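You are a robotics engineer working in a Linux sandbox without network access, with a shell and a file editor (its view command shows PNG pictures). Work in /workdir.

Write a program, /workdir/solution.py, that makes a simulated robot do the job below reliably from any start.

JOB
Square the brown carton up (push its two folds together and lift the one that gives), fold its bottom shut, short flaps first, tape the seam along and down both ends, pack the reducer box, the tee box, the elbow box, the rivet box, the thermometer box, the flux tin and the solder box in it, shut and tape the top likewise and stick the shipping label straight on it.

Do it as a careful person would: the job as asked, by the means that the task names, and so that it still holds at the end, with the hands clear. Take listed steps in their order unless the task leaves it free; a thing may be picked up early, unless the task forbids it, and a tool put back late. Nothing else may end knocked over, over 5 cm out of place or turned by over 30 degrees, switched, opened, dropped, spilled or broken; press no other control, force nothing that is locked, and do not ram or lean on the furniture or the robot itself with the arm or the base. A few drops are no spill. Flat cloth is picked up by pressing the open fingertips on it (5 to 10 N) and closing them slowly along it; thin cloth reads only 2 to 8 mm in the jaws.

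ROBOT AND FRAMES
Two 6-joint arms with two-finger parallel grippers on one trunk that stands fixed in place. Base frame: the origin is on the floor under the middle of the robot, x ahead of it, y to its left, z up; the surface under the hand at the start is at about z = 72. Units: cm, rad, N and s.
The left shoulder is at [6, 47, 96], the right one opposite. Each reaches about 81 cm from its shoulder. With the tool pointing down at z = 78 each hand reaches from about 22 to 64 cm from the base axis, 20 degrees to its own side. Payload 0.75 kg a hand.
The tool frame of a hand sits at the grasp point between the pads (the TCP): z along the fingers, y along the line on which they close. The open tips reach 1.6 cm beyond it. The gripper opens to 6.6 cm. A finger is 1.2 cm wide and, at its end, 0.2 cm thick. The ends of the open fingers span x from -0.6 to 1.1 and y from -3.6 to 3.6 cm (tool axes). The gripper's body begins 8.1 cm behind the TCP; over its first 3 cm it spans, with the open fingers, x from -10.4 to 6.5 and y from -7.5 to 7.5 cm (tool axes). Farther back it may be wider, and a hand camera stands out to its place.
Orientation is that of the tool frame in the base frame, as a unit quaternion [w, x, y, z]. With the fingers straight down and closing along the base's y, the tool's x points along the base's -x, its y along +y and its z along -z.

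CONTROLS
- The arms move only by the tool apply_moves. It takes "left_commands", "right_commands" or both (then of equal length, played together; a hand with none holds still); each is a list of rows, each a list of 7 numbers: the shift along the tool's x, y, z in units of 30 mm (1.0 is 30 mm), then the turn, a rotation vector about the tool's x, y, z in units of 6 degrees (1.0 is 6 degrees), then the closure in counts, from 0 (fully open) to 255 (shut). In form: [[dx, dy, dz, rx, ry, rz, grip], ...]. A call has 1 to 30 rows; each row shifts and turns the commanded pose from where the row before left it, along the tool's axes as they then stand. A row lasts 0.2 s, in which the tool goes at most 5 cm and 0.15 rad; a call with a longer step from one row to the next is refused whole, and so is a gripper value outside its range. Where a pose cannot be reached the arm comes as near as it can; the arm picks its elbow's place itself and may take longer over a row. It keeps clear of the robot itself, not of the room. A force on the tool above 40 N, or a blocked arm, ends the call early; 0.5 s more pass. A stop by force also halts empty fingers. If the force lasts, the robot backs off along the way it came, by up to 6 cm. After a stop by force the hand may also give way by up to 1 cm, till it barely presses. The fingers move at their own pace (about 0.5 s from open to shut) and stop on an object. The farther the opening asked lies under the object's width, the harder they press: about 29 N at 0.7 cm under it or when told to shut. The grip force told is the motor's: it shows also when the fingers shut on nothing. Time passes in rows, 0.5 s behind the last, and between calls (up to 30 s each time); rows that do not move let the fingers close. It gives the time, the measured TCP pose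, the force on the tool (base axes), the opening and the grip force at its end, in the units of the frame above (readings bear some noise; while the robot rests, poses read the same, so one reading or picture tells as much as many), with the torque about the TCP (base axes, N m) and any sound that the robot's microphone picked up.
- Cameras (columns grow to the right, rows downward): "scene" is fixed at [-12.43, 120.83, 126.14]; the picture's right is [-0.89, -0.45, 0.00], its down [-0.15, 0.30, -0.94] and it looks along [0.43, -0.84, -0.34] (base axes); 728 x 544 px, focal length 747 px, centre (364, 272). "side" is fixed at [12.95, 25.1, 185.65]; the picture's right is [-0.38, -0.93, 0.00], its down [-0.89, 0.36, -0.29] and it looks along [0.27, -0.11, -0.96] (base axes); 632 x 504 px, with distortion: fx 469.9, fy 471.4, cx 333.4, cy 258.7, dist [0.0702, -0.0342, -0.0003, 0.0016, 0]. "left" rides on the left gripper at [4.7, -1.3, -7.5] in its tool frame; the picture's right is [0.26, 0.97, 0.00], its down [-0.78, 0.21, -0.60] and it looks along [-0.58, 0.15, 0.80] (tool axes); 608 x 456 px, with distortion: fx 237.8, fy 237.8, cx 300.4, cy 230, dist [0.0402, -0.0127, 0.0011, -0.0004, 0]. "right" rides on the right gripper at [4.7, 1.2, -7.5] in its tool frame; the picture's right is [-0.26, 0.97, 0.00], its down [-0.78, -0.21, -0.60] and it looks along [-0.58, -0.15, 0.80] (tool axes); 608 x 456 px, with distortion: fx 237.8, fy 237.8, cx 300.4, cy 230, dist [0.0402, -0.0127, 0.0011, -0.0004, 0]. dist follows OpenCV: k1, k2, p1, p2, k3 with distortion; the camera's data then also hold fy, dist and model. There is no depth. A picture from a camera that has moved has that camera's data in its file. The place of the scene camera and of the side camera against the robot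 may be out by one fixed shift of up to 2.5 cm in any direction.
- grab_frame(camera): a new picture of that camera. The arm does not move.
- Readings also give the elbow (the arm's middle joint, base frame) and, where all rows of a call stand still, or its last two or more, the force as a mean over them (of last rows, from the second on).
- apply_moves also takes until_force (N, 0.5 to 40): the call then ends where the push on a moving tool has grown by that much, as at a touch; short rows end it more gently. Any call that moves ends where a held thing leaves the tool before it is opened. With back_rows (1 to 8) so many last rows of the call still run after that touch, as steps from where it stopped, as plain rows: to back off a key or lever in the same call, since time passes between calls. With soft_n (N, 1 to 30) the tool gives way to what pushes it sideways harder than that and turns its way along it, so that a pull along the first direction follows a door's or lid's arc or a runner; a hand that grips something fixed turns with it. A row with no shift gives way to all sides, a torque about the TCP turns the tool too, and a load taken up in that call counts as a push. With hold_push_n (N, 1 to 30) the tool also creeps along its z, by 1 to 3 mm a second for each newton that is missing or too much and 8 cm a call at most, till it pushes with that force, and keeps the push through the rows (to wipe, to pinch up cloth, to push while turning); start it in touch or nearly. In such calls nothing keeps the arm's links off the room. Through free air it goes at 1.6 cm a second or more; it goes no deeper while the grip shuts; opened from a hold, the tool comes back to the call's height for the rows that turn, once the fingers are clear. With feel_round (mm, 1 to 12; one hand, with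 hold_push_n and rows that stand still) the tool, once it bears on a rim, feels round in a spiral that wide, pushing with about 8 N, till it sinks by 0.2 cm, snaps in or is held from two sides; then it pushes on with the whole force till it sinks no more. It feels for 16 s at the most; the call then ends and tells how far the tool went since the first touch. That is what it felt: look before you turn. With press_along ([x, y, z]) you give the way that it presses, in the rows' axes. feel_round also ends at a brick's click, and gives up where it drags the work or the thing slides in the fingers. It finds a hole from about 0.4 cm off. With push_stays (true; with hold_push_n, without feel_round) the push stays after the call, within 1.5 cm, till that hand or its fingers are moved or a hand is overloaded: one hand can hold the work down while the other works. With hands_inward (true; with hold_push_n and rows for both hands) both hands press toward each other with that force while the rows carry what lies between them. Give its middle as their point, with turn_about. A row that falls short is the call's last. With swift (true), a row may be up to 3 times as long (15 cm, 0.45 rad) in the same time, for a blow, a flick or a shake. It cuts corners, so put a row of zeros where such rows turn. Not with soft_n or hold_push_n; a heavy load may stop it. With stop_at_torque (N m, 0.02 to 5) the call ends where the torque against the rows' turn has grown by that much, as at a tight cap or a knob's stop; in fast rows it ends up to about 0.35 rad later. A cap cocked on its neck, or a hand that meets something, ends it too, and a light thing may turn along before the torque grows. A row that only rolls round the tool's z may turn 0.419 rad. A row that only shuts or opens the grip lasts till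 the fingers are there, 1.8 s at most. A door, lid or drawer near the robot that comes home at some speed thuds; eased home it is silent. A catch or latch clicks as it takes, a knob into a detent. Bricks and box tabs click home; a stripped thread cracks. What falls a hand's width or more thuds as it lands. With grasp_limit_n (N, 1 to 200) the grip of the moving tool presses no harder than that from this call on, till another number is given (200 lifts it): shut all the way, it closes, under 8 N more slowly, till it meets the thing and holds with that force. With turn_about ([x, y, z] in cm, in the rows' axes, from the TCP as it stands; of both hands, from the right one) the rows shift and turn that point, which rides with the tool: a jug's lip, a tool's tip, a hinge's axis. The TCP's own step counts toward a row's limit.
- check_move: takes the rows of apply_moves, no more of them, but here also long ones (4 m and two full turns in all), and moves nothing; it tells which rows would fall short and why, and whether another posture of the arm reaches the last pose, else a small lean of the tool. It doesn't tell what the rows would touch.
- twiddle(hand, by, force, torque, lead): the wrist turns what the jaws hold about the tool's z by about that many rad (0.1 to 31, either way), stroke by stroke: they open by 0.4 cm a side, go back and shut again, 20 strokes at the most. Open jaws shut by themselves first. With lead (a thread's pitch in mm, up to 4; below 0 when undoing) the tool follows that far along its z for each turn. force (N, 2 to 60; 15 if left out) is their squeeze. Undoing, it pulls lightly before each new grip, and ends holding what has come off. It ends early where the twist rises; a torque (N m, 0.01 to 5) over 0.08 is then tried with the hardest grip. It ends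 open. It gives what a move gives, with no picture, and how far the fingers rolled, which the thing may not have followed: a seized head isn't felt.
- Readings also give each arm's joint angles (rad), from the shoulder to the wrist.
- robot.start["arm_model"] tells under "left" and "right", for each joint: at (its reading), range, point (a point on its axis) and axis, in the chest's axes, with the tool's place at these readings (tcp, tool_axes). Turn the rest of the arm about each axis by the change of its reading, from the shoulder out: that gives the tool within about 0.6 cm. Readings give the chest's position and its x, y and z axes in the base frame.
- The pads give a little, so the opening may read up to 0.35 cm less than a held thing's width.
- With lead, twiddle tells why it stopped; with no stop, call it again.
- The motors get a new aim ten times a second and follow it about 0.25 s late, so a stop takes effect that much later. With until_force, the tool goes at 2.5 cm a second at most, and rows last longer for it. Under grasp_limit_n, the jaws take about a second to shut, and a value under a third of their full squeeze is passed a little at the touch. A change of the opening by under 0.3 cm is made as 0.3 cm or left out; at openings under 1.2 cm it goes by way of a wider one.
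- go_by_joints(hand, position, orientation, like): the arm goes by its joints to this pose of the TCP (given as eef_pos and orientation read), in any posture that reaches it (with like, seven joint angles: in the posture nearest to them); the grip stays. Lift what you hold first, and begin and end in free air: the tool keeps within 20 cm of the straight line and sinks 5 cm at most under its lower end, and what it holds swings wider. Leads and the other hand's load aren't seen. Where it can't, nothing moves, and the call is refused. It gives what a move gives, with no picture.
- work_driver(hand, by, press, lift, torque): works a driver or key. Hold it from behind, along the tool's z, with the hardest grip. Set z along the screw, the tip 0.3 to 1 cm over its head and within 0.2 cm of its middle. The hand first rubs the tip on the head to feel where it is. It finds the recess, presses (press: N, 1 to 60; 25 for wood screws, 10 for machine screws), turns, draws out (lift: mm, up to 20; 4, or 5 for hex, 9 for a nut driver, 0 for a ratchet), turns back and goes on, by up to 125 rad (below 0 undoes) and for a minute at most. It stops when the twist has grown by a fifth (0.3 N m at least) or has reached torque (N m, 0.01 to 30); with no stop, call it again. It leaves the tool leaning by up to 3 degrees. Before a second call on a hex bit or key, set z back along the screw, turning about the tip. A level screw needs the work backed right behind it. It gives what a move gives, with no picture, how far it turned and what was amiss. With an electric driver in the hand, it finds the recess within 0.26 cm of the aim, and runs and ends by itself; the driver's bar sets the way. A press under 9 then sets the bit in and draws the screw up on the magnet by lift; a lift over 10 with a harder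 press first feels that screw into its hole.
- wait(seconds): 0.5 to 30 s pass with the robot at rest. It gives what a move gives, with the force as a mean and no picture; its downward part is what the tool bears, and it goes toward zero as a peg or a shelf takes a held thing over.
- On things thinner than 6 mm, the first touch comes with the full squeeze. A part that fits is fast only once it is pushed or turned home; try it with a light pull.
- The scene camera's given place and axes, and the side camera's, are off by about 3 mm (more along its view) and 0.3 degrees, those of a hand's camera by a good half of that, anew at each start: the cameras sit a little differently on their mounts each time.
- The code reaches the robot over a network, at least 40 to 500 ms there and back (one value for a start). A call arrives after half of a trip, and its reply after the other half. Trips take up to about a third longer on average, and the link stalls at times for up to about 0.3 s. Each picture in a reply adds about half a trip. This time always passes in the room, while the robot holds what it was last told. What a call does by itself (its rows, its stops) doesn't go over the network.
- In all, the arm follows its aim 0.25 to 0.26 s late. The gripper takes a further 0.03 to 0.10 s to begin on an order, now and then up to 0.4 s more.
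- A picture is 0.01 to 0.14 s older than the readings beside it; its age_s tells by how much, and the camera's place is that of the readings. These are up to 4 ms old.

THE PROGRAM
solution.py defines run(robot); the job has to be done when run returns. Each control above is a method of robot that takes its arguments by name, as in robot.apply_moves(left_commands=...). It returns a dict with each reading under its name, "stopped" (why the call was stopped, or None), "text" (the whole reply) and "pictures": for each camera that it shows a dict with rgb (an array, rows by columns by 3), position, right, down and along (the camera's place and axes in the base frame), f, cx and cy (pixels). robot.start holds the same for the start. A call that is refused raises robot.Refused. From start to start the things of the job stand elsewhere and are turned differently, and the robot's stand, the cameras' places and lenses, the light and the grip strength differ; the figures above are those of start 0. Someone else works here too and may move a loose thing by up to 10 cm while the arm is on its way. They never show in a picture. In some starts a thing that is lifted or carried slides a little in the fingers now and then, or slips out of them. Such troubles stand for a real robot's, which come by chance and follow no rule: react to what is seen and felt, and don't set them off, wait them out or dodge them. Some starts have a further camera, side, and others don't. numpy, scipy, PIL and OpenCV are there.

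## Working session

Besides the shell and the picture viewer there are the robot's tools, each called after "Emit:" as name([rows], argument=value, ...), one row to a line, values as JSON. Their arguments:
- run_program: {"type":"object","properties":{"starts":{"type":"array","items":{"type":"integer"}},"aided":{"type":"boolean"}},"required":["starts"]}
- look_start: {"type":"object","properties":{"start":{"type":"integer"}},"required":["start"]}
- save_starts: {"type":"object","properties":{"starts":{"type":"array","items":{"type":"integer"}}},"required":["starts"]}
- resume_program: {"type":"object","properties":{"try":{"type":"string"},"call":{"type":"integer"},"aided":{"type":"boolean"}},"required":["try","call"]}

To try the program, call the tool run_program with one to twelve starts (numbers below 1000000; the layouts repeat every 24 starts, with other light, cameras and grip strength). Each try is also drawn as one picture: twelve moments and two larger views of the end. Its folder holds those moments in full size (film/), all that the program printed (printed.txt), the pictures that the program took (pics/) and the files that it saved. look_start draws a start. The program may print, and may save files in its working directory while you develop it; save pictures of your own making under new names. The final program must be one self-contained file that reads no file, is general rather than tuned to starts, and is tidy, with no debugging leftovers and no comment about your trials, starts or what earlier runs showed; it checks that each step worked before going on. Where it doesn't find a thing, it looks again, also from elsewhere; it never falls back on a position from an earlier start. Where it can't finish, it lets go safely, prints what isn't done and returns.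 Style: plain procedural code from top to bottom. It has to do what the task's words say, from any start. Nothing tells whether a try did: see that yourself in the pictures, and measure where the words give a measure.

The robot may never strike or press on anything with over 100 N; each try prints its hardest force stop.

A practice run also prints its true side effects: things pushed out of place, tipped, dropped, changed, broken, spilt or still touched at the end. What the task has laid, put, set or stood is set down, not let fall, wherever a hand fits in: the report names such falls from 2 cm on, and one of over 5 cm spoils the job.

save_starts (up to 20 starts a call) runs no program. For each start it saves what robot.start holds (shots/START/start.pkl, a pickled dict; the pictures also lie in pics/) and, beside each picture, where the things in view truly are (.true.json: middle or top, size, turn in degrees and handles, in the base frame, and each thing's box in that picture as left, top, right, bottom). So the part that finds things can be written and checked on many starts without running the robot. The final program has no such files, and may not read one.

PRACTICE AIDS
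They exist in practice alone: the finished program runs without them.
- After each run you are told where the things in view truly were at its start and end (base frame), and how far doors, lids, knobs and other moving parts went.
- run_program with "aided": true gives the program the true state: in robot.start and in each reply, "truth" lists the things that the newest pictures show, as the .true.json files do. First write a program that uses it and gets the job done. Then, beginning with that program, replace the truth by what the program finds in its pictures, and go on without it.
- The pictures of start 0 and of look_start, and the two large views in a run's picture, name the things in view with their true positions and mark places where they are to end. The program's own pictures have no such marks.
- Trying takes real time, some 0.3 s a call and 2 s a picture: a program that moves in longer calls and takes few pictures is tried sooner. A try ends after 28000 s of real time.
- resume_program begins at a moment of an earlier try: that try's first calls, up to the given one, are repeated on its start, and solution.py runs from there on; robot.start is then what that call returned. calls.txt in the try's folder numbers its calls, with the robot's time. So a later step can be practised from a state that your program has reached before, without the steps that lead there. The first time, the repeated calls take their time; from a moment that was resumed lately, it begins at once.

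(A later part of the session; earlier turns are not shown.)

```bash
cd /workdir; cat dev/src/40_vision.py dev/src/50_survey.py
```

```text
# ---------------------------------------------------------------- pictures

def view_from(camera, picture, reply):
    """A picture with its camera's pose and the images that the searches work on."""
    view = SimpleNamespace(camera=camera, picture=picture, R=np.column_stack(
        [picture["right"], picture["down"], picture["along"]]), t=np.array(picture["position"], float))
    view.told, view.reply, view.background, view.nearest = (view.R, view.t), reply, 0, None
    if camera in HANDS:
        view.q = joints_in(reply, camera)
        p, R = tool_pose(camera, view.q)
        view.told = R.T @ view.R, R.T @ (view.t - p)
    view.R, view.t = camera_pose(view, S.errors[camera])
    red, green, blue = cv2.split(np.log(cv2.GaussianBlur(picture["rgb"].astype(np.float32), (0, 0), 1.0) + 4))
    view.light, view.warmth = (red + green + blue) / 3, red - blue
    view.green = green - 0.6 * red - 0.4 * blue
    sharp = np.log(picture["rgb"].astype(np.float32).mean(2) + 4)
    view.grain = cv2.GaussianBlur(np.abs(sharp - cv2.GaussianBlur(sharp, (0, 0), 1.2)), (0, 0), 0.9)
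    dark = (picture["rgb"].max(2) < 55).astype(np.uint8)
    view.dark = cv2.dilate(dark, np.ones((5, 5), np.uint8)) > 0
    return view


def look(camera):
    return view_from(camera, S.robot.grab_frame(camera=camera)["pictures"][camera], S.reply)


def camera_pose(view, error, play=0):
    """Where a camera truly is, given its turn and shift on its mount and, for a hand, the tool's error."""
    R, t = view.told[0] @ rotation(error[:3]), view.told[1] + error[3:6]
    if view.camera not in HANDS:
        return R, t
    p, tool = tool_pose(view.camera, view.q + joint_offsets(view.camera, error) + play)
    return tool @ R, p + tool @ t


def project(view, points, pose=None):
    """Pixels of points; those outside the lens's field land far outside the picture."""
    R, t = pose or (view.R, view.t)
    local = (points - t) @ R
    depth = np.maximum(local[..., 2], 1e-3)
    x, y = local[..., 0] / depth, local[..., 1] / depth
    c = view.picture
    k1, k2, p1, p2, k3 = c.get("dist", np.zeros(5))
    r2 = np.minimum(x * x + y * y, 3.0)
    gain = 1 + r2 * (k1 + r2 * (k2 + r2 * k3))
    u = x * gain + 2 * p1 * x * y + p2 * (r2 + 2 * x * x)
    v = y * gain + 2 * p2 * x * y + p1 * (r2 + 2 * y * y)
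    pixels = np.stack([c["f"] * u + c["cx"], c.get("fy", c["f"]) * v + c["cy"]], -1)
    return np.where(local[..., 2:] > 1, np.clip(pixels, -5000, 5000), -5000)


def sample(image, pixels):
    """The image's values at the pixels; NaN outside it."""
    rows = pixels.reshape(-1, pixels.shape[-2], 2).astype(np.float32)
    values = [cv2.remap(image, part, None, cv2.INTER_LINEAR, borderValue=(np.nan,) * 4)
              for part in np.array_split(rows, len(rows) // 30000 + 1)]
    return np.concatenate(values).reshape(pixels.shape[:-1] + image.shape[2:])


def across(view, points, tangents, pose=None):
    """Pixels of points on edges, and unit vectors across these edges in the picture."""
    pixels = project(view, points, pose)
    along = project(view, points + 0.1 * tangents, pose) - pixels
    normals = np.stack([-along[..., 1], along[..., 0]], -1)
    return pixels, normals / (np.linalg.norm(normals, axis=-1, keepdims=True) + 1e-9)


def line(a, b, spacing=1.0):
    """Rows along an edge, short of its ends: point, tangent, and the side on which card lies if that is known."""
    a, b = np.asarray(a, float), np.asarray(b, float)
    count = max(2, int(round(norm(b - a) / spacing)))
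    return np.array([np.r_[a + (b - a) * (i + 0.5) / count, unit(b - a), 0] for i in range(count)])


def edges_at(edges, pose):
    return placed(edges[:, :3], pose), edges[:, 3:6] @ turn(Z, pose[2]).T


def slopes(image):
    return [cv2.Sobel(image.astype(np.float32), -1, *order, scale=1 / 8) for order in ((1, 0), (0, 1))]


def fine_slopes(view):
    """The slopes of light, warmth and green, without those of soft shadows."""
    images = view.light, 0.6 * view.warmth, 1.5 * view.green
    return np.array([slopes(image - cv2.GaussianBlur(image, (0, 0), 3)) for image in images])


def edge_image(view, blur):
    """Per pixel: the doubled direction across its edge, as long as that edge is clear, and the way into card.

    Edges that the view shares with its background don't count, and the robot's arms give NaN.
    """
    slope = fine_slopes(view)
    dx, dy = slope[:, 0], slope[:, 1]
    strength, change = (cv2.dilate((part ** 2).sum((0, 1)), np.ones((5, 5), np.uint8))
                        for part in (slope, slope - view.background))
    edges = np.dstack([(dx * dx - dy * dy).sum(0), 2 * (dx * dy).sum(0)]) / (strength[..., None] + 0.02 ** 2)
    _, warmth, green = S.wood[view.camera]
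    card = np.clip((view.green - green) / 0.04, 0, 1) * np.clip((view.warmth - warmth + 0.25) / 0.15, 0, 1)
    image = np.dstack([edges * np.hypot(1, 1.3 * blur), np.dstack(slopes(card)) * 2.5 * np.hypot(1.5, blur)])
    image = cv2.GaussianBlur(np.float32(image * np.minimum(1, change / (strength + 1e-9))[..., None]), (0, 0), blur)
    return np.where(robot_in(view)[..., None], np.float32("nan"), image)


def block_faces(low, high):
    """The top and the sides of a block, each as a corner and two sides."""
    low, high = vec(*low), vec(*high)
    dx, dy, dz = np.diag(high - low)
    return [(high, -dx, -dy), (high, -dx, -dz), (high, -dy, -dz), (low, dx, dz), (low, dy, dz)]


def rims(faces, spacing=1.0):
    sides = [(a, a + step) for o, u, v in faces for a, step in ((o, u), (o, v), (o + u, v), (o + v, u))]
    return np.unique(np.vstack([line(a, b, spacing) for a, b in sides]).round(2), axis=0)


def ring(middle, radius, spacing=0.7):
    corners = [vec(*middle) + radius * heading(a) for a in np.linspace(0, 360, int(np.pi * radius / spacing) + 1)]
    return np.vstack([line(a, b, spacing) for a, b in zip(corners, corners[1:])])


def hidden(points, faces, eye, margin):
    """Whether the eye's ray to each point meets a face at least the margin before it."""
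    rays = points - eye
    met = np.zeros(len(points), bool)
    for o, u, v in faces:
        to_face = np.linalg.inv(np.column_stack([u, v, unit(np.cross(u, v))]))
        start, step = to_face @ (eye - o), rays @ to_face.T
        share = -start[2] / (step[:, 2] + 1e-9)
        inside = (np.abs(start[:2] + share[:, None] * step[:, :2] - 0.5) < 0.51).all(1)
        met |= inside & (share > 0) & ((1 - share) * np.linalg.norm(rays, axis=1) > margin)
    return met


def in_sight(edges, faces, eye):
    return edges[~hidden(edges[:, :3], faces, eye, 0.7)]


def card_edges(edges, faces, eye):
    """The edges in sight of a thing of card, with the side on which it lies for those that outline it."""
    edges = in_sight(edges, faces, eye)
    side = np.cross(edges[:, :3] - eye, edges[:, 3:6])
    side *= 0.6 / (np.linalg.norm(side, axis=1, keepdims=True) + 1e-9)
    edges[:, 6] = np.subtract(*[1.0 * hidden(edges[:, :3] + way * side, faces, eye, -99) for way in (1, -1)])
    return edges


def search(views, parts_for, pose, reach, swing, step):
    """Tries poses round the given one for the best fit of a thing's edges to the pictures.

    parts_for(eye) lists the thing's parts as seen from there, each as a list of the shapes it may take.
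    Returns the pose, the number of each part's shape, and the share of the edges that was seen.
    """
    shifts = grid(span(reach, step), span(reach, step), [0])
    sights = []
    for view in views:
        parts = parts_for((view.t - vec(pose[0], pose[1], 0)) @ turn(Z, pose[2]))
        shapes = [shape for part in parts for shape in part]
        edges = np.vstack(shapes)
        points, tangents = edges_at(edges, pose)
        rays = (points - view.t) / np.linalg.norm(points - view.t, axis=1, keepdims=True)
        broadside = np.linalg.norm(np.cross(rays, tangents), axis=1, keepdims=True)
        owner = broadside * np.repeat(np.eye(len(shapes)), [len(shape) for shape in shapes], 0)
        blur = 0.5 + 0.4 * step * view.picture["f"] / norm(view.t - vec(pose[0], pose[1], TABLE))
        sights.append((view, edges, owner, edge_image(view, blur)))
    cuts = np.cumsum([len(part) for part in parts])[:-1]
    best = (-np.inf,)
    for yaw in pose[2] + span(swing, 4 * step):
        score, count = 0, 0
        for view, edges, owner, image in sights:
            points, tangents = edges_at(edges, (pose[0], pose[1], yaw))
            nx, ny = across(view, points, tangents)[1].T
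            seen = sample(image, project(view, points + shifts[:, None]))
            edge = np.maximum(seen[..., 0] * (nx * nx - ny * ny) + seen[..., 1] * 2 * nx * ny, 0)
            outline = np.clip((seen[..., 2] * nx + seen[..., 3] * ny) * edges[:, 6], -0.2, 1)
            score = score + np.nan_to_num(edge + outline - 0.15) @ owner
            count = count + np.isfinite(edge[len(edge) // 2]) @ owner
        scores = np.split(score, cuts, 1)
        total = sum(part.max(1) for part in scores)
        i = total.argmax()
        if total[i] > best[0]:
            chosen = [int(part[i].argmax()) for part in scores]
            share = 0.15 + total[i] / max(1, sum(part[k] for part, k in zip(np.split(count, cuts), chosen)))
            best = (total[i], vec(pose[0] + shifts[i, 0], pose[1] + shifts[i, 1], yaw), chosen, float(share))
    return best[1:]


def locate(views, edges_for, pose, reach=1.5, swing=6):
    """The pose of a rigid thing near the given one, and the share of its edges that was seen."""
    pose = search(views, lambda eye: [[edges_for(eye)]], pose, reach, swing, 0.3)[0]
    pose, _, share = search(views, lambda eye: [[edges_for(eye)]], pose, 0.4, min(swing, 2), 0.1)
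    return pose, share


def silhouette(view, points):
    """1 where the picture shows the convex body with these corners."""
    mask = np.zeros(view.light.shape, np.uint8)
    cv2.fillConvexPoly(mask, cv2.convexHull(np.int32(16 * project(view, points))), 255, cv2.LINE_AA, 4)
    return mask / np.float32(255)


def robot_in(view):
    """Where a fixed camera's picture shows the robot's own arms, or a hand camera's its fingers."""
    bodies = []
    for hand in [view.camera] if view.camera in HANDS else HANDS:
        q = joints_in(view.reply, hand) + joint_offsets(hand, S.errors[hand])
        p, R = tool_pose(hand, q)
        fingers = finger_points(view.reply[hand + "_opening"] + 0.01)
        parts = [fingers[side * fingers[:, 1] > 0] for side in (1, -1)]
        if hand != view.camera:
            parts += [block_points(low - vec(1, 1, 1), high + vec(1, 1, 1)) for low, high in HAND_PARTS[hand]]
            joints = SHOULDER[hand], elbow_of(hand, q), p - HAND_LENGTH * R[:, 2]
            bodies += [np.vstack([a + 3.5 * CORNERS, b + 3.5 * CORNERS]) for a, b in zip(joints, joints[1:])]
        bodies += [p + part @ R.T for part in parts]
    return cv2.dilate(sum(silhouette(view, body) for body in bodies), np.ones((7, 7))) > 0

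# ---------------------------------------------------------------- surveying the table

BOARD = TABLE + 1.2
FLAT_THINGS = {"carton": (41, 27.1), "order board": (21, 32), "tape board": (27, 34)}
CAMERA_ERROR = np.repeat([0.005, 1.2], 3)  # turn and shift of a camera on its mount
HAND_ERROR = np.r_[np.repeat([0.003, 0.15], 3), 0.0025, 0.0025, 0.0015, [0.04] * 3]  # ... and of the tool
MAP = grid(np.arange(5, 90, 0.5), np.arange(-75, 85, 0.5), [0]).reshape(170, 320, 3)


def from_above(views, image_of, height):
    """A map of the plane at this height, made from an image of each view; NaN where none sees it."""
    maps = np.array([sample(image_of(view), project(view, MAP + height * Z)) for view in views])
    seen = np.isfinite(maps).sum(0)
    return np.where(seen > 0, np.nansum(maps, 0) / np.maximum(seen, 1), np.nan).astype(np.float32)


def find_rectangle(likeness, size, yaws, allowed=True, rim=1.5):
    """Pose and score of the rectangle that is most alike within and least alike just outside."""
    cells = span(np.hypot(*size) / 2 + rim, 0.5)
    offsets = grid(cells, cells, [0]).reshape(len(cells), len(cells), 3)
    best = (None, -np.inf)
    for yaw in yaws:
        gap = (np.abs(offsets @ turn(Z, yaw))[..., :2] - vec(*size) / 2).max(-1)
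        inside, outside = (gap < 0) & (gap > -2 * rim), (gap >= 0) & (gap < rim)
        kernel = (inside / inside.sum() - outside / outside.sum()).astype(np.float32)
        score = np.where(allowed, cv2.filter2D(np.nan_to_num(likeness), -1, kernel), -np.inf)
        cell = np.unravel_index(score.argmax(), score.shape)
        if score[cell] > best[1]:
            best = (vec(*MAP[cell][:2], yaw), float(score[cell]))
    return best


def greenness(view):
    """An image in which card and boards stand out from the wooden table, whatever the light."""
    return np.where(view.dark, np.nan, view.green).astype(np.float32)


def find_flat_things(views):
    """Rough poses of the flat carton, of the board left of it and of the board right of it."""
    green = from_above(views, greenness, BOARD)
    warmth = from_above(views, lambda view: view.warmth, BOARD)
    middle = gap_to_block(MAP[..., :2], (30, -50), (70, 50)) < 0
    wood = np.nanpercentile(green[middle], 20)
    warm = np.nanpercentile(warmth[middle], 75)
    card = np.clip((green - wood) / 0.06, 0, 1) * (warmth > 0.55 * warm)
    board = np.clip((green - wood) / 0.08, 0, 1) * (warmth < 0.4 * warm) + 0.5 * (warmth < 0.4 * warm)
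    things = {}
    for name, likeness, yaws, left, right in (("carton", card, range(-150, -30, 3), 25, -25),
                                              ("order board", board / 1.5, range(0, 180, 3), 65, 20),
                                              ("tape board", board / 1.5, range(-130, -50, 3), -15, -60)):
        allowed = gap_to_block(MAP[..., :2], (25, right), (65, left)) < 0
        things[name], score = find_rectangle(likeness, FLAT_THINGS[name], yaws, allowed)
        note("   found", name, things[name], round(score, 2))  #D
        check(score > 0.2, f"the {name} is not to be seen")
    return things


def flat_outline(name, pose, eye):
    """Edges, running anticlockwise, at which a flat thing meets the table as seen from the eye."""
    long, wide = vec(*FLAT_THINGS[name]) / 2
    if name == "carton":
        sides = [((long, -4.5), (long, 4.5), [(0, 0.6), (0, 1.3)]), ((-long, 4.5), (-long, -4.5), [(0, 0), (0, 0.7)])]
        for a, b, rims in ((-19.5, -12, [(0, 0), (0, 0.35), (-0.35, 0.85)]), (-12, -4, [(0, 0), (0, 0.35), (-0.35, 1.15)]),
                           (-3, 3, [(0, 0), (0, 1.35)]), (4, 19.5, [(-0.35, 0.3), (0, 1), (0, 1.35)])):
            sides += [((a, -wide), (b, -wide), rims), ((b, wide), (a, wide), rims)]
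    else:
        corners = [(long, wide), (-long, wide), (-long, -wide), (long, -wide)]
        sides = [(a, b, [(0, 0), (0, BOARD - TABLE)]) for a, b in zip(corners, corners[1:] + corners[:1])]
    eye = (eye - vec(pose[0], pose[1], TABLE)) @ turn(Z, pose[2])
    edges = []
    for a, b, rims in sides:
        a, b = vec(*a, 0), vec(*b, 0)
        outward = unit(np.cross(b - a, Z))
        out, up = max(rims, key=lambda rim: (rim[0] - (eye - a) @ outward) / (eye[2] - rim[1]))
        shift = out * outward + (TABLE + up) * Z
        edges.append(line(a + shift, b + shift, 0.8))
    return np.vstack(edges)


def flat_edges(things, outlines):
    parts = [edges_at(outline, pose) for outline, pose in zip(outlines, things)]
    return np.vstack([part[0] for part in parts]), np.vstack([part[1] for part in parts])


def aim_view(view, things):
    """Turns a hand camera's pose till the outlines of the flat things fall on their images."""
    outlines = [flat_outline(name, pose, view.t) for name, pose in zip(FLAT_THINGS, things)]
    points, tangents = flat_edges(things, outlines)
    near = (points - view.t) @ view.R[:, 2] > 0.5 * np.linalg.norm(points - view.t, axis=1)
    points, tangents = points[near][::2], tangents[near][::2]
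    normals = across(view, points, tangents)[1]
    image = cv2.GaussianBlur(greenness(view), (7, 7), 1.7)
    turns = view.R @ rotation(np.radians(grid(span(9, 1), span(9, 1), span(9, 1.5))))
    pixels = project(view, points, (turns, view.t))
    steps = sample(image, pixels - 5 * normals) - sample(image, pixels + 5 * normals)
    view.R = turns[np.nansum(np.clip(steps, -0.05, 0.05), 1).argmax()]


def match_outlines(view, things, window):
    """Finds the flat things' edges within so many pixels; returns a function for the misfit of other poses."""
    outlines = [flat_outline(name, pose, view.t) for name, pose in zip(FLAT_THINGS, things)]
    pixels, normals = across(view, *flat_edges(things, outlines))
    offsets = span(window + 3, 0.5)
    profiles = sample(greenness(view), pixels[:, None] + offsets[:, None] * normals[:, None])
    steps = np.lib.stride_tricks.sliding_window_view(profiles, 13, 1) @ np.r_[[1] * 6, 0, [-1] * 6] / 6
    best = np.nan_to_num(steps).argmax(1)
    found = np.isfinite(steps).all(1) & (steps.max(1) > 0.025) & (best > 0) & (best < steps.shape[1] - 1)
    peak = np.maximum(steps - 0.7 * steps.max(1, keepdims=True), 0) * (np.abs(np.arange(steps.shape[1]) - best[:, None]) < 5)
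    targets = pixels[found] + (peak[found] @ offsets[6:-6] / peak[found].sum(1))[:, None] * normals[found]

    def misfit(pose, others):
        points = flat_edges(others, outlines)[0][found]
        return ((project(view, points, pose) - targets) * normals[found]).sum(1)
    return misfit


def fit_view(view, things):
    """Fits one camera's pose to the outlines; returns the misfit function of the edges it has found."""
    R, t = view.R, view.t
    x = np.zeros(6)
    for window in (10, 7, 5):
        misfit = match_outlines(view, things, window)
        x = least_squares(lambda x: misfit((R @ rotation(x[:3]), t + x[3:]), things),
                          x, 0, np.repeat([0.05, 1.5], 3), window / 4)
        view.R, view.t = R @ rotation(x[:3]), t + x[3:]
    return misfit


def fit_table(views, things, misfits, scales):
    """Fits the errors of cameras and joints, and the poses of the flat things, to all views at once.

    Each picture gets a little play in the joints, and each camera an allowance for the blur of its edges.
    """
    cameras = sorted({view.camera for view in views})
    sigmas = [HAND_ERROR if camera in HANDS else CAMERA_ERROR for camera in cameras]
    sigmas += [np.tile([3, 3, 5], 3), np.full(len(cameras), 1.0), np.full(6 * len(views), 0.003)]
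    cuts = np.cumsum([len(sigma) for sigma in sigmas])[:-1]
    middle = np.r_[np.zeros(cuts[-3]), things.ravel(), np.zeros(len(cameras) + 6 * len(views))]
    x = np.concatenate([S.errors[camera] for camera in cameras] + [middle[cuts[-3]:]])

    def unpack(x):
        *errors, others, blur, play = np.split(x, cuts)
        errors = dict(zip(cameras, errors))
        poses = [camera_pose(view, errors[view.camera], slack) for view, slack in zip(views, play.reshape(-1, 6))]
        return errors, others.reshape(3, 3), dict(zip(cameras, blur)), poses

    def residuals(x):
        _, others, blur, poses = unpack(x)
        return np.concatenate([misfit(pose, others) + blur[view.camera]
                               for view, misfit, pose in zip(views, misfits, poses)])

    for scale in scales:
        x = least_squares(residuals, x, middle, np.concatenate(sigmas), scale, 1)
    errors, things, _, poses = unpack(x)
    S.errors.update(errors)
    for view, pose in zip(views, poses):
        view.R, view.t = pose
    return things, float(np.median(np.abs(residuals(x))))


def table_colours(views, things):
    """The colours in which these views show the bare table round the carton, and the rims of the boards."""
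    gaps = [gap_to_block(((MAP - vec(x, y, 0)) @ turn(Z, yaw))[..., :2], -vec(*size) / 2, vec(*size) / 2)
            for (x, y, yaw), size in zip(things, FLAT_THINGS.values())]
    bare = MAP[(np.min(gaps, 0) > 2) & (gaps[0] < 8) & (MAP[..., 0] > 28)] + TABLE * Z
    boards = MAP[np.abs(np.min(gaps[1:], 0) + 1.2) < 0.5] + BOARD * Z
    medians = []
    for points in (bare, boards):
        colours = np.vstack([sample(np.dstack([view.light, view.warmth, greenness(view)]), project(view, points))
                             for view in views])
        medians.append(np.median(colours[np.isfinite(colours).all(1)], 0))
    return medians


def calibrate(overview, hand_views):
    """Finds the flat things, and from them how far the cameras and joints are off their readings."""
    things = np.array(list(find_flat_things(overview).values()))
    for window in (8, 5):
        things, _ = fit_table(overview, things, [match_outlines(view, things, window) for view in overview], (3, 1))
    for view in hand_views:
        aim_view(view, things)
    views = overview + hand_views
    misfits = [match_outlines(view, things, 4) for view in overview] + [fit_view(view, things) for view in hand_views]
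    things, misfit = fit_table(views, things, misfits, (30, 10, 4, 2))
    for window in (6, 4):
        things, misfit = fit_table(views, things, [match_outlines(view, things, window) for view in views], (1.5, 0.8))
    note("   calibrated", round(misfit, 2), things.ravel(), *[np.degrees(joint_offsets(h, S.errors[h])) for h in HANDS], S.errors[overview[0].camera][3:])  #D
    check(misfit < 1, "the pictures do not agree with each other")
    for camera in {view.camera for view in views}:
        S.wood[camera], S.board[camera] = table_colours([view for view in views if view.camera == camera], things)
    return dict(zip(FLAT_THINGS, things))
```

```bash
cd /workdir; cat dev/src/85_pack.py dev/src/95_run.py dev/src/60_table.py
```

```text
# ---------------------------------------------------------------- packing

# Each item's place along the carton, its row, and the side from which it is slid up to a wall or neighbour.
SLOTS = {"reducer box": (-8.2, -1, 1), "tee box": (8.3, -1, -1), "elbow box": (0.1, -1, 0), "rivet box": (-9.0, 1, 1),
         "thermometer box": (8.1, 1, -1), "flux tin": (-4.2, 1, 1), "solder box": (1.2, 1, 0)}
FLOOR = 2 * CARD - 2 * HALF_HEIGHT - CARD


def tip_onto_side():
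    tip_over(HALF_TURNED, [0] * 4, free_spot(43, 2, 90), {"left": (4.5, -1), "right": (4.5, -1)})


def tip_upright():
    tip_over(UPRIGHT, [0] * 4, free_spot(37, 5, 90), {"left": (2.5, 0), "right": (2.5, 0)})


def spread_long_flaps():
    """Bends the long flaps outward to make room for the hand."""
    def push(hand, angle, away=0, up=0):
        out = MIRROR[hand] * Y
        normal = out * cos(angle) - Z * sin(angle)
        point = HALF_WIDTH * out + 6.5 * (Z * cos(angle) + out * sin(angle)) + up * Z
        point -= (away + 0.6 + 0.7 * max(0, 1 - angle / 20)) * normal
        R = turn(Y, -22 * MIRROR[hand]) @ leaning(90 * MIRROR[hand], 0)
        return on_carton(tips_at(point, R, 0, 5 * normal * min(1, angle / 8) * (away == 0)))

    for hand in HANDS:
        travel(hand, push(hand, 0, 1.2, 5), push(hand, 0), push(hand, 32))
    confirm_carton()
    move(step=2, **{hand: push(hand, 0, 1.2) for hand in HANDS})
    move(step=1, **{hand: [push(hand, angle) for angle in (0, 8, 20, 32)] for hand in HANDS})
    move(step=1.5, **{hand: [push(hand, 10, 1), push(hand, 10, 1, 7)] for hand in HANDS})
    S.flaps = [0, 0, -10, -10]
    park("right")


def packing_way(name, pose, facing, quarter, sideways):
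    """Aims for grasping an item, lifting it, and lowering it into its slot with the hand leaning over the middle."""
    _, width, height = S.sizes[name]
    x, row, approach = SLOTS[name]
    pitch = np.interp(facing * x, (-8, -4, 0, 4, 8), (-24, -5, 12, 22, 32))
    azimuth = pose[2] + 90 * quarter
    R = leaning(azimuth, np.clip(pitch, -22, 27))
    middle = vec(pose[0], pose[1], level_at(pose) + height / 2)
    grasp = tips_at(middle + (height / 2 - 1.1) * Z + 0.9 * R[:, 2], R, min(OPEN, width + 2))
    held = (middle - grasp.p) @ R
    grasp = tips_at(backed(grasp, -1.6).p, turn(heading(azimuth), sideways) @ R, grasp.opening)
    lowering = []
    for up, share, short in ((21, 0.3, 3), (14, 0.6, 2.2), (9, 0.9, 1.6), (4, 1, 1.2), (1, 1, 1), (0.4, 1, 0), (0, 1, 0)):
        R = turn(X, 20 * row * share) @ leaning(90 - 90 * facing, pitch * (share if x > 0 else 1))
        place = vec(x + short * approach, 3.8 * row * share, FLOOR + up + height / 2 * cos(20) + width / 2 * sin(20))
        lowering.append(on_carton(Aim(place - R @ held, R)))
    return grasp, lowering


def plan_packing(name, pose):
    """The way to take an item that suits the arm's joints and keeps the hand clear."""
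    blocks = surroundings([name, "order board"])[1:] + carton_blocks(S.carton, S.flaps)

    def merit(choice):
        grasp, lowering = packing_way(name, pose, *choice)
        margin, path = max(joint_paths("left", [grasp, shifted(grasp, 21 * Z)] + lowering[:3:2] + lowering[-1:]), key=lambda way: way[0])
        free = room(hand_points("left", grasp.opening), [grasp, backed(grasp, 4), shifted(grasp, 12 * Z), lowering[-1]], blocks)
        return (2 * min(margin, 0.3) + 0.3 * min(path[:, 2].min(), 1.2) - 0.05 * effort("left", path[0])
                + 0.5 * min(free[:3].min(), 1.2) + 0.2 * min(free[3], 1) - 0.02 * abs(choice[2]))

    length, width, _ = S.sizes[name]
    quarters = (0, 2) if length - width > 1 else (0, 1, 2, 3)
    choice = max(itertools.product((1, -1), quarters, (0, 12, -12)), key=merit)
    note("   plan", name, choice, round(merit(choice), 2))  #D
    return choice


def look_for(name):
    """Searches the table and the carton for an item, on whichever side it may lie."""
    length, width, height = ITEMS[name][1:]
    board = S.things["order board"]
    between = (board + S.carton) / 2
    for spot in (board - 9 * X, board + 5 * X, between - 11 * X, between + 7 * X, S.carton - 3 * X, board + 14 * Y):
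        travel("left", Aim(vec(np.clip(spot[0], 26, 54), spot[1], 101), DOWNWARD, OPEN))
        views = [look("left")]
        fits = {size: find_item(name, size, views, spot, 24)
                for size in ((length, width, height), (length, height, width), (width, height, length))}
        size = max(fits, key=lambda size: fits[size][1])
        if fits[size][1] > 0.9:
            S.things[name], S.sizes[name] = fits[size][0], size
            compare_item(name, fits[size][0])  #D
            return
    raise Trouble(f"the {name} is not to be seen")


def hover_over(name):
    """Brings the left hand over an item and looks at it from there. Returns its pose and the way to take it."""
    for _ in range(3):
        pose = S.things[name]
        choice = plan_packing(name, pose)
        grasp, lowering = packing_way(name, pose, *choice)
        travel("left", shifted(grasp, 9 * Z), grasp, shifted(grasp, 21 * Z), *lowering)
        seen, certainty = find_item(name, S.sizes[name], [look("left")], pose, 12)
        check(certainty > 0.85, f"the {name} is not where it was")
        compare_item(name, seen)  #D
        length, width, _ = S.sizes[name]
        seen[2] = pose[2] + (length > width) * wrap(seen[2] - pose[2], 180 if length - width > 1 else 90)
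        S.things[name] = seen
        if norm((seen - pose) * vec(1, 1, 0.1)) < 2:
            break
    return seen, choice


def set_down(grasp):
    """Takes the item in the left hand back to where it stood."""
    high = shifted(grasp, 21 * Z)._replace(opening=0)
    move(step=2, left=shifted(aimed("left"), max(0, high.p[2] - aimed("left").p[2]) * Z))
    move(step=2.5, left=[high, grasp._replace(opening=0)])
    set_fingers("left", grasp.opening)
    S.arm["left"].put_back = None


def pack(name):
    if S.failures or name not in S.things:
        S.things.pop(name, None)
        see_carton()
        look_for(name)
    if (np.abs(in_carton(vec(*S.things[name][:2], 0))[:2]) < (HALF_LENGTH, HALF_WIDTH)).all():
        del S.things[name]
        return
    pose, choice = hover_over(name)
    see_carton()
    grasp, lowering = packing_way(name, pose, *choice)
    move(free=True, left=shifted(grasp, 3.5 * Z))
    move(step=1.5, left=grasp)
    set_fingers("left", 0)
    check(abs(opening_of("left") - S.sizes[name][1]) < 1, f"the fingers have missed the {name}")
    del S.things[name]
    S.arm["left"].put_back = partial(set_down, grasp)
    move(free=True, left=[shifted(grasp, 21 * Z)._replace(opening=0), lowering[0]])
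    move(step=1.8, left=lowering[1:-3])
    move(step=0.8, left=lowering[-3:])
    check(opening_of("left") > 1, f"the {name} has slipped from the fingers")
    set_fingers("left", opening_of("left") + 1.5)
    S.arm["left"].put_back = None
    move(step=2.5, left=lowering[-4::-1])
    compare_packed(name)  #D

# ---------------------------------------------------------------- the job

TRIES = 4


def closing(end):
    return [(f"fold the short {end} flaps and the far one", fold_first_flaps), (f"fold the near {end} flap", fold_near_flap),
            (f"tape the {end} seam", tape_seam)]


STEPS = [("look over the table", survey), ("square the carton up", square_and_lock), ("stand it on its top", stand_up),
         *closing("bottom"), ("tip the carton onto its side", tip_onto_side), ("stand it on its bottom", tip_upright),
         ("spread the top flaps", spread_long_flaps), *[(f"pack the {name}", partial(pack, name)) for name in ITEMS],
         *closing("top"), ("stick the label on", stick_label)]


def begin(robot):
    S.robot, S.reply, S.heard = robot, robot.start, []
    S.overview = "side" if "side" in robot.start["pictures"] else "scene"
    S.errors = {"left": np.zeros(12), "right": np.zeros(12), S.overview: np.zeros(6)}
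    S.wood, S.board, S.things, S.stance, S.back, S.background = {}, {}, {}, None, 59.0, 0
    S.sizes = {name: item[1:] for name, item in ITEMS.items()} | {name: (*size, 0) for name, size in FLAT_THINGS.items()}
    S.arm = {hand: SimpleNamespace(opening=OPEN, load=[], put_back=None) for hand in HANDS}
    for hand in HANDS:
        adopt(hand)


def stand_back(hand):
    """Puts back what a hand still holds, lets go and takes the hand out of the way."""
    arm = S.arm[hand]
    for _ in range(3):
        with suppress(Trouble, S.robot.Refused):
            if arm.put_back:
                move(rest=3, **{hand: shifted(aimed(hand), 0 * Z)})
                if opening_of(hand) > 1:
                    arm.put_back()
                arm.load, arm.put_back = [], None
            loose = Aim(*aimed(hand)[:2], max(arm.opening, 2.5))
            move(rest=2, **{hand: loose})
            if loose.p[2] < 100:
                move(step=2, **{hand: shifted(backed(loose, 7), 3 * Z)})
            park(hand)
            return


def carry_out(words, step):
    """Tries a step a few times, each time from what is then seen. Tells whether it was done."""
    for S.failures in range(TRIES):
        try:
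            step()
            return True
        except (Trouble, S.robot.Refused) as trouble:
            print(f"Trying to {words}: {trouble}")
            note("TROUBLE", words, trouble, S.reply["text"][:300] if S.reply["stopped"] else ""); peek("side", "scene")  #D
        for hand in HANDS:
            stand_back(hand)
        if any(arm.put_back for arm in S.arm.values()):
            break
    return False


def run(robot):
    robot = Spy(robot)  #D
    begin(robot)
    for number, (words, step) in enumerate(STEPS):
        if not checkpoint(number, words): continue  #D
        if not carry_out(words, step):
            print("Not done:", "; ".join(words for words, _ in STEPS[number:]))
            return
    checkpoint(len(STEPS), "end")  #D
    print("The carton is packed, taped and labelled.")

# ---------------------------------------------------------------- what stands where

DISC = ((5.35, 2.2), (4.2, 4.2), (2.2, 5.35))
GUN_PARTS = [(ROLL - vec(a, b, 2.9), ROLL + vec(a, b, 2.7)) for a, b in DISC] + [
    (HANDLE - vec(6.15, 1.1, 1.7), HANDLE + vec(6.15, 1.1, 1.7)), (vec(10, -6.3, -2.9), vec(15.4, -2.5, 2.7))]
LOOKOUTS = [((38, -14, 106), (42, -14), 0), ((28, -32, 102), (44, -18), 20), ((48, -22, 99), (43, -8), 60),
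            ((33, -16, 97), (45, -30), -55), ((50, -38, 104), (43, -20), -90), ((42, -44, 100), (46, -40), 10)]


def parts_of(name):
    """The blocks, in its own axes, that stand for a thing on the table."""
    if name == "tape gun":
        return [(low + GUN_LIES * Z, high + GUN_LIES * Z) for low, high in GUN_PARTS]
    if name == "label feeder":
        return [((-1.8, -6, TABLE), (8.6, 6, LABEL_LIES)), ((-5.7, -3.8, LABEL_LIES - 0.2), (0, 3.8, LABEL_LIES))]
    length, width, height = S.sizes[name]
    return [((-length / 2, -width / 2, TABLE), (length / 2, width / 2, BOARD + height))]


def blocks_of(names):
    return [(vec(*S.things[name][:2], 0), turn(Z, S.things[name][2]), low, high)
            for name in names if name in S.things for low, high in parts_of(name)]


def level_at(place):
    """The height of the board or table at a place."""
    return BOARD if gaps(vec(*place[:2], TABLE + 0.5), blocks_of(["order board", "tape board"])) < 0 else TABLE


def carton_blocks(pose, flaps):
    blocks = []
    for o, u, v in carton_faces(S.stance, flaps):
        axes = turn(Z, pose[2]) @ np.column_stack([unit(u), unit(v), unit(np.cross(u, v))])
        blocks.append((placed(o, pose), axes, (0, 0, -0.2), (norm(u), norm(v), 0.2)))
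    return blocks


def surroundings(without=()):
    """Blocks for the table, the robot, what stands at the back of the table, and the loose things."""
    fixed = [((0, -90, 0), (99, 90, TABLE)), ((-40, -65, 0), (17, 65, 83)), ((S.back, -25, 0), (99, 10, 77)),
             ((S.back + 4, -8, 0), (99, 75, 85)), ((S.back + 9, -8, 0), (99, 75, 98))]
    return [(0 * Z, np.eye(3), *block) for block in fixed] + blocks_of(set(S.things) - set(without))


def obstacles():
    return surroundings() + (carton_blocks(S.carton, S.flaps) if S.stance else [])


def lookout(hand, place, target, swing):
    """A pose from which a hand's camera sees a place on the table; all three are given for the right hand."""
    mirror = vec(1, MIRROR[hand], 1)
    p = mirror * place
    return Aim(p, frame(mirror * vec(*target, TABLE) - p - 7.5 * Z, heading(90 + swing * MIRROR[hand])) @ turn(Y, 12))


def park(hand):
    """Takes a hand up and aside, out of the way and out of the overview."""
    travel(hand, Aim(vec(30, -42 * MIRROR[hand], 103), leaning(20 * MIRROR[hand], 10)))


def overview():
    return [look(S.overview)]


def survey():
    """Looks at the table from several places, which calibrates arms and cameras, and finds the things."""
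    hand_views, views = [], []
    for place, target, swing in LOOKOUTS:
        goals = {hand: postures(hand, *lookout(hand, place, target, swing)[:2])[0] for hand in HANDS}
        play({hand: [Row(q, OPEN, np.zeros(6)) for q in joint_rows(hand, S.arm[hand].q, goals[hand])] for hand in HANDS})
        hand_views += [look(hand) for hand in HANDS]
        views = views or overview()
    views += overview()
    S.things = calibrate(views[1:], hand_views)
    views[0].R, views[0].t = views[1].R, views[1].t
    flat = placed(CORNERS * vec(22, 15, 1) + BOARD * Z, S.things["carton"])
    S.background = fine_slopes(views[1]) * (1 - silhouette(views[1], flat))
    for hand in HANDS:
        S.arm[hand].q = true_joints(hand)
    board = S.things["tape board"]
    gun = find_gun(views, board, 22)
    label = find_label(views, vec(*board[:2], board[2] + 90), 20, LABEL_LIES)
    check(gun is not None and label is not None, "the tape gun or the label is not to be seen")
    S.things.update({"tape gun": gun, "label feeder": label})
    for name in ITEMS:
        pose, certainty = find_item(name, S.sizes[name], views + hand_views[-4::2], S.things["order board"], 19)
        if certainty > 0.62:
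            S.things[name], S.back = pose, max(S.back, pose[0] + 5)
    compare_things()  #D


def see_flat_things():
    """Finds the flat carton and the boards anew."""
    views = overview()
    things = np.array(list(find_flat_things(views).values()))
    for window in (8, 5, 4):
        misfit = match_outlines(views[0], things, window)
        things = least_squares(lambda x: misfit(None, x.reshape(3, 3)), things.ravel(), things.ravel(),
                               np.tile([3, 3, 5], 3), window / 4).reshape(3, 3)
    S.things["carton"] = things[0]
    compare_things()  #D


def see_tube():
    """Finds the lying carton however far it has sprung back, and tells whether it stands square."""
    flat = S.things.pop("carton", None)
    pose = S.carton if flat is None else vec(*placed((-5, 0, 0), flat)[:2], flat[2] + 180)
    views = overview()
    fits = {fold: fit_carton(views, LYING._replace(fold=fold), pose, [55 * (fold > 80), 0, 0, 0], 15 if S.failures else 9)
            for fold in (2, 18, 32, 88)}
    fold = max(fits, key=lambda fold: fits[fold][2])
    note("   TUBE", fold, fits[fold][0], [round(fit[2], 2) for fit in fits.values()], true_carton(), truth_line())  #D
    S.carton, S.flaps, _ = fits[fold]
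    S.stance = LYING if fold > 80 else None
    if not S.stance:
        S.things["carton"] = vec(*placed((-8.5, 0, 0), S.carton)[:2], S.carton[2] - 180)
        S.sizes["carton"] = *FLAT_THINGS["carton"], 17 * sin(fold - 2)
    return fold > 80


def see_carton(*flaps):
    """Finds the carton anew; each flap is given by its angle or by the range in which it may be."""
    flaps = flaps or S.flaps
    S.view = look(S.overview)
    pose, angles, share = fit_carton([S.view], S.stance, S.carton, flaps)
    if share < 0.55 or norm((pose - S.carton) * vec(1, 1, 0.3)) > 2.6:
        wide = fit_carton([S.view], S.stance, S.carton, flaps, 11)
        pose, angles, share = wide if wide[2] > share + 0.03 else (pose, angles, share)
    compare_carton(pose, angles, share)  #D
    check(share > 0.25, "the carton is not where it should be")
    S.carton, S.flaps = pose, angles


def confirm_carton(allowed=3):
    """Looks whether the carton still stands where the hands are about to take it."""
    before = S.carton
    see_carton()
    check(norm((S.carton - before) * vec(1, 1, 0.2)) < allowed, "the carton has moved")


def footprint_gap(pose, length, width):
    """The distance from the boards of a rectangle on the table."""
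    outline = block_points((-length / 2, -width / 2, TABLE + 0.5), (length / 2, width / 2, TABLE + 0.6))
    return gaps(placed(outline, pose), blocks_of(["order board", "tape board"])).min()


def free_spot(x, y, azimuth):
    """The place nearest to x, y at which the carton stands well clear of the boards."""
    def cost(pose):
        return norm((pose - (x, y, azimuth)) * vec(1.5, 1, 0)) + 4 * max(0, 2.5 - footprint_gap(pose, 25, 18))
    return min(grid(x + span(2, 1), y + span(10, 0.5), [azimuth]), key=cost)
```

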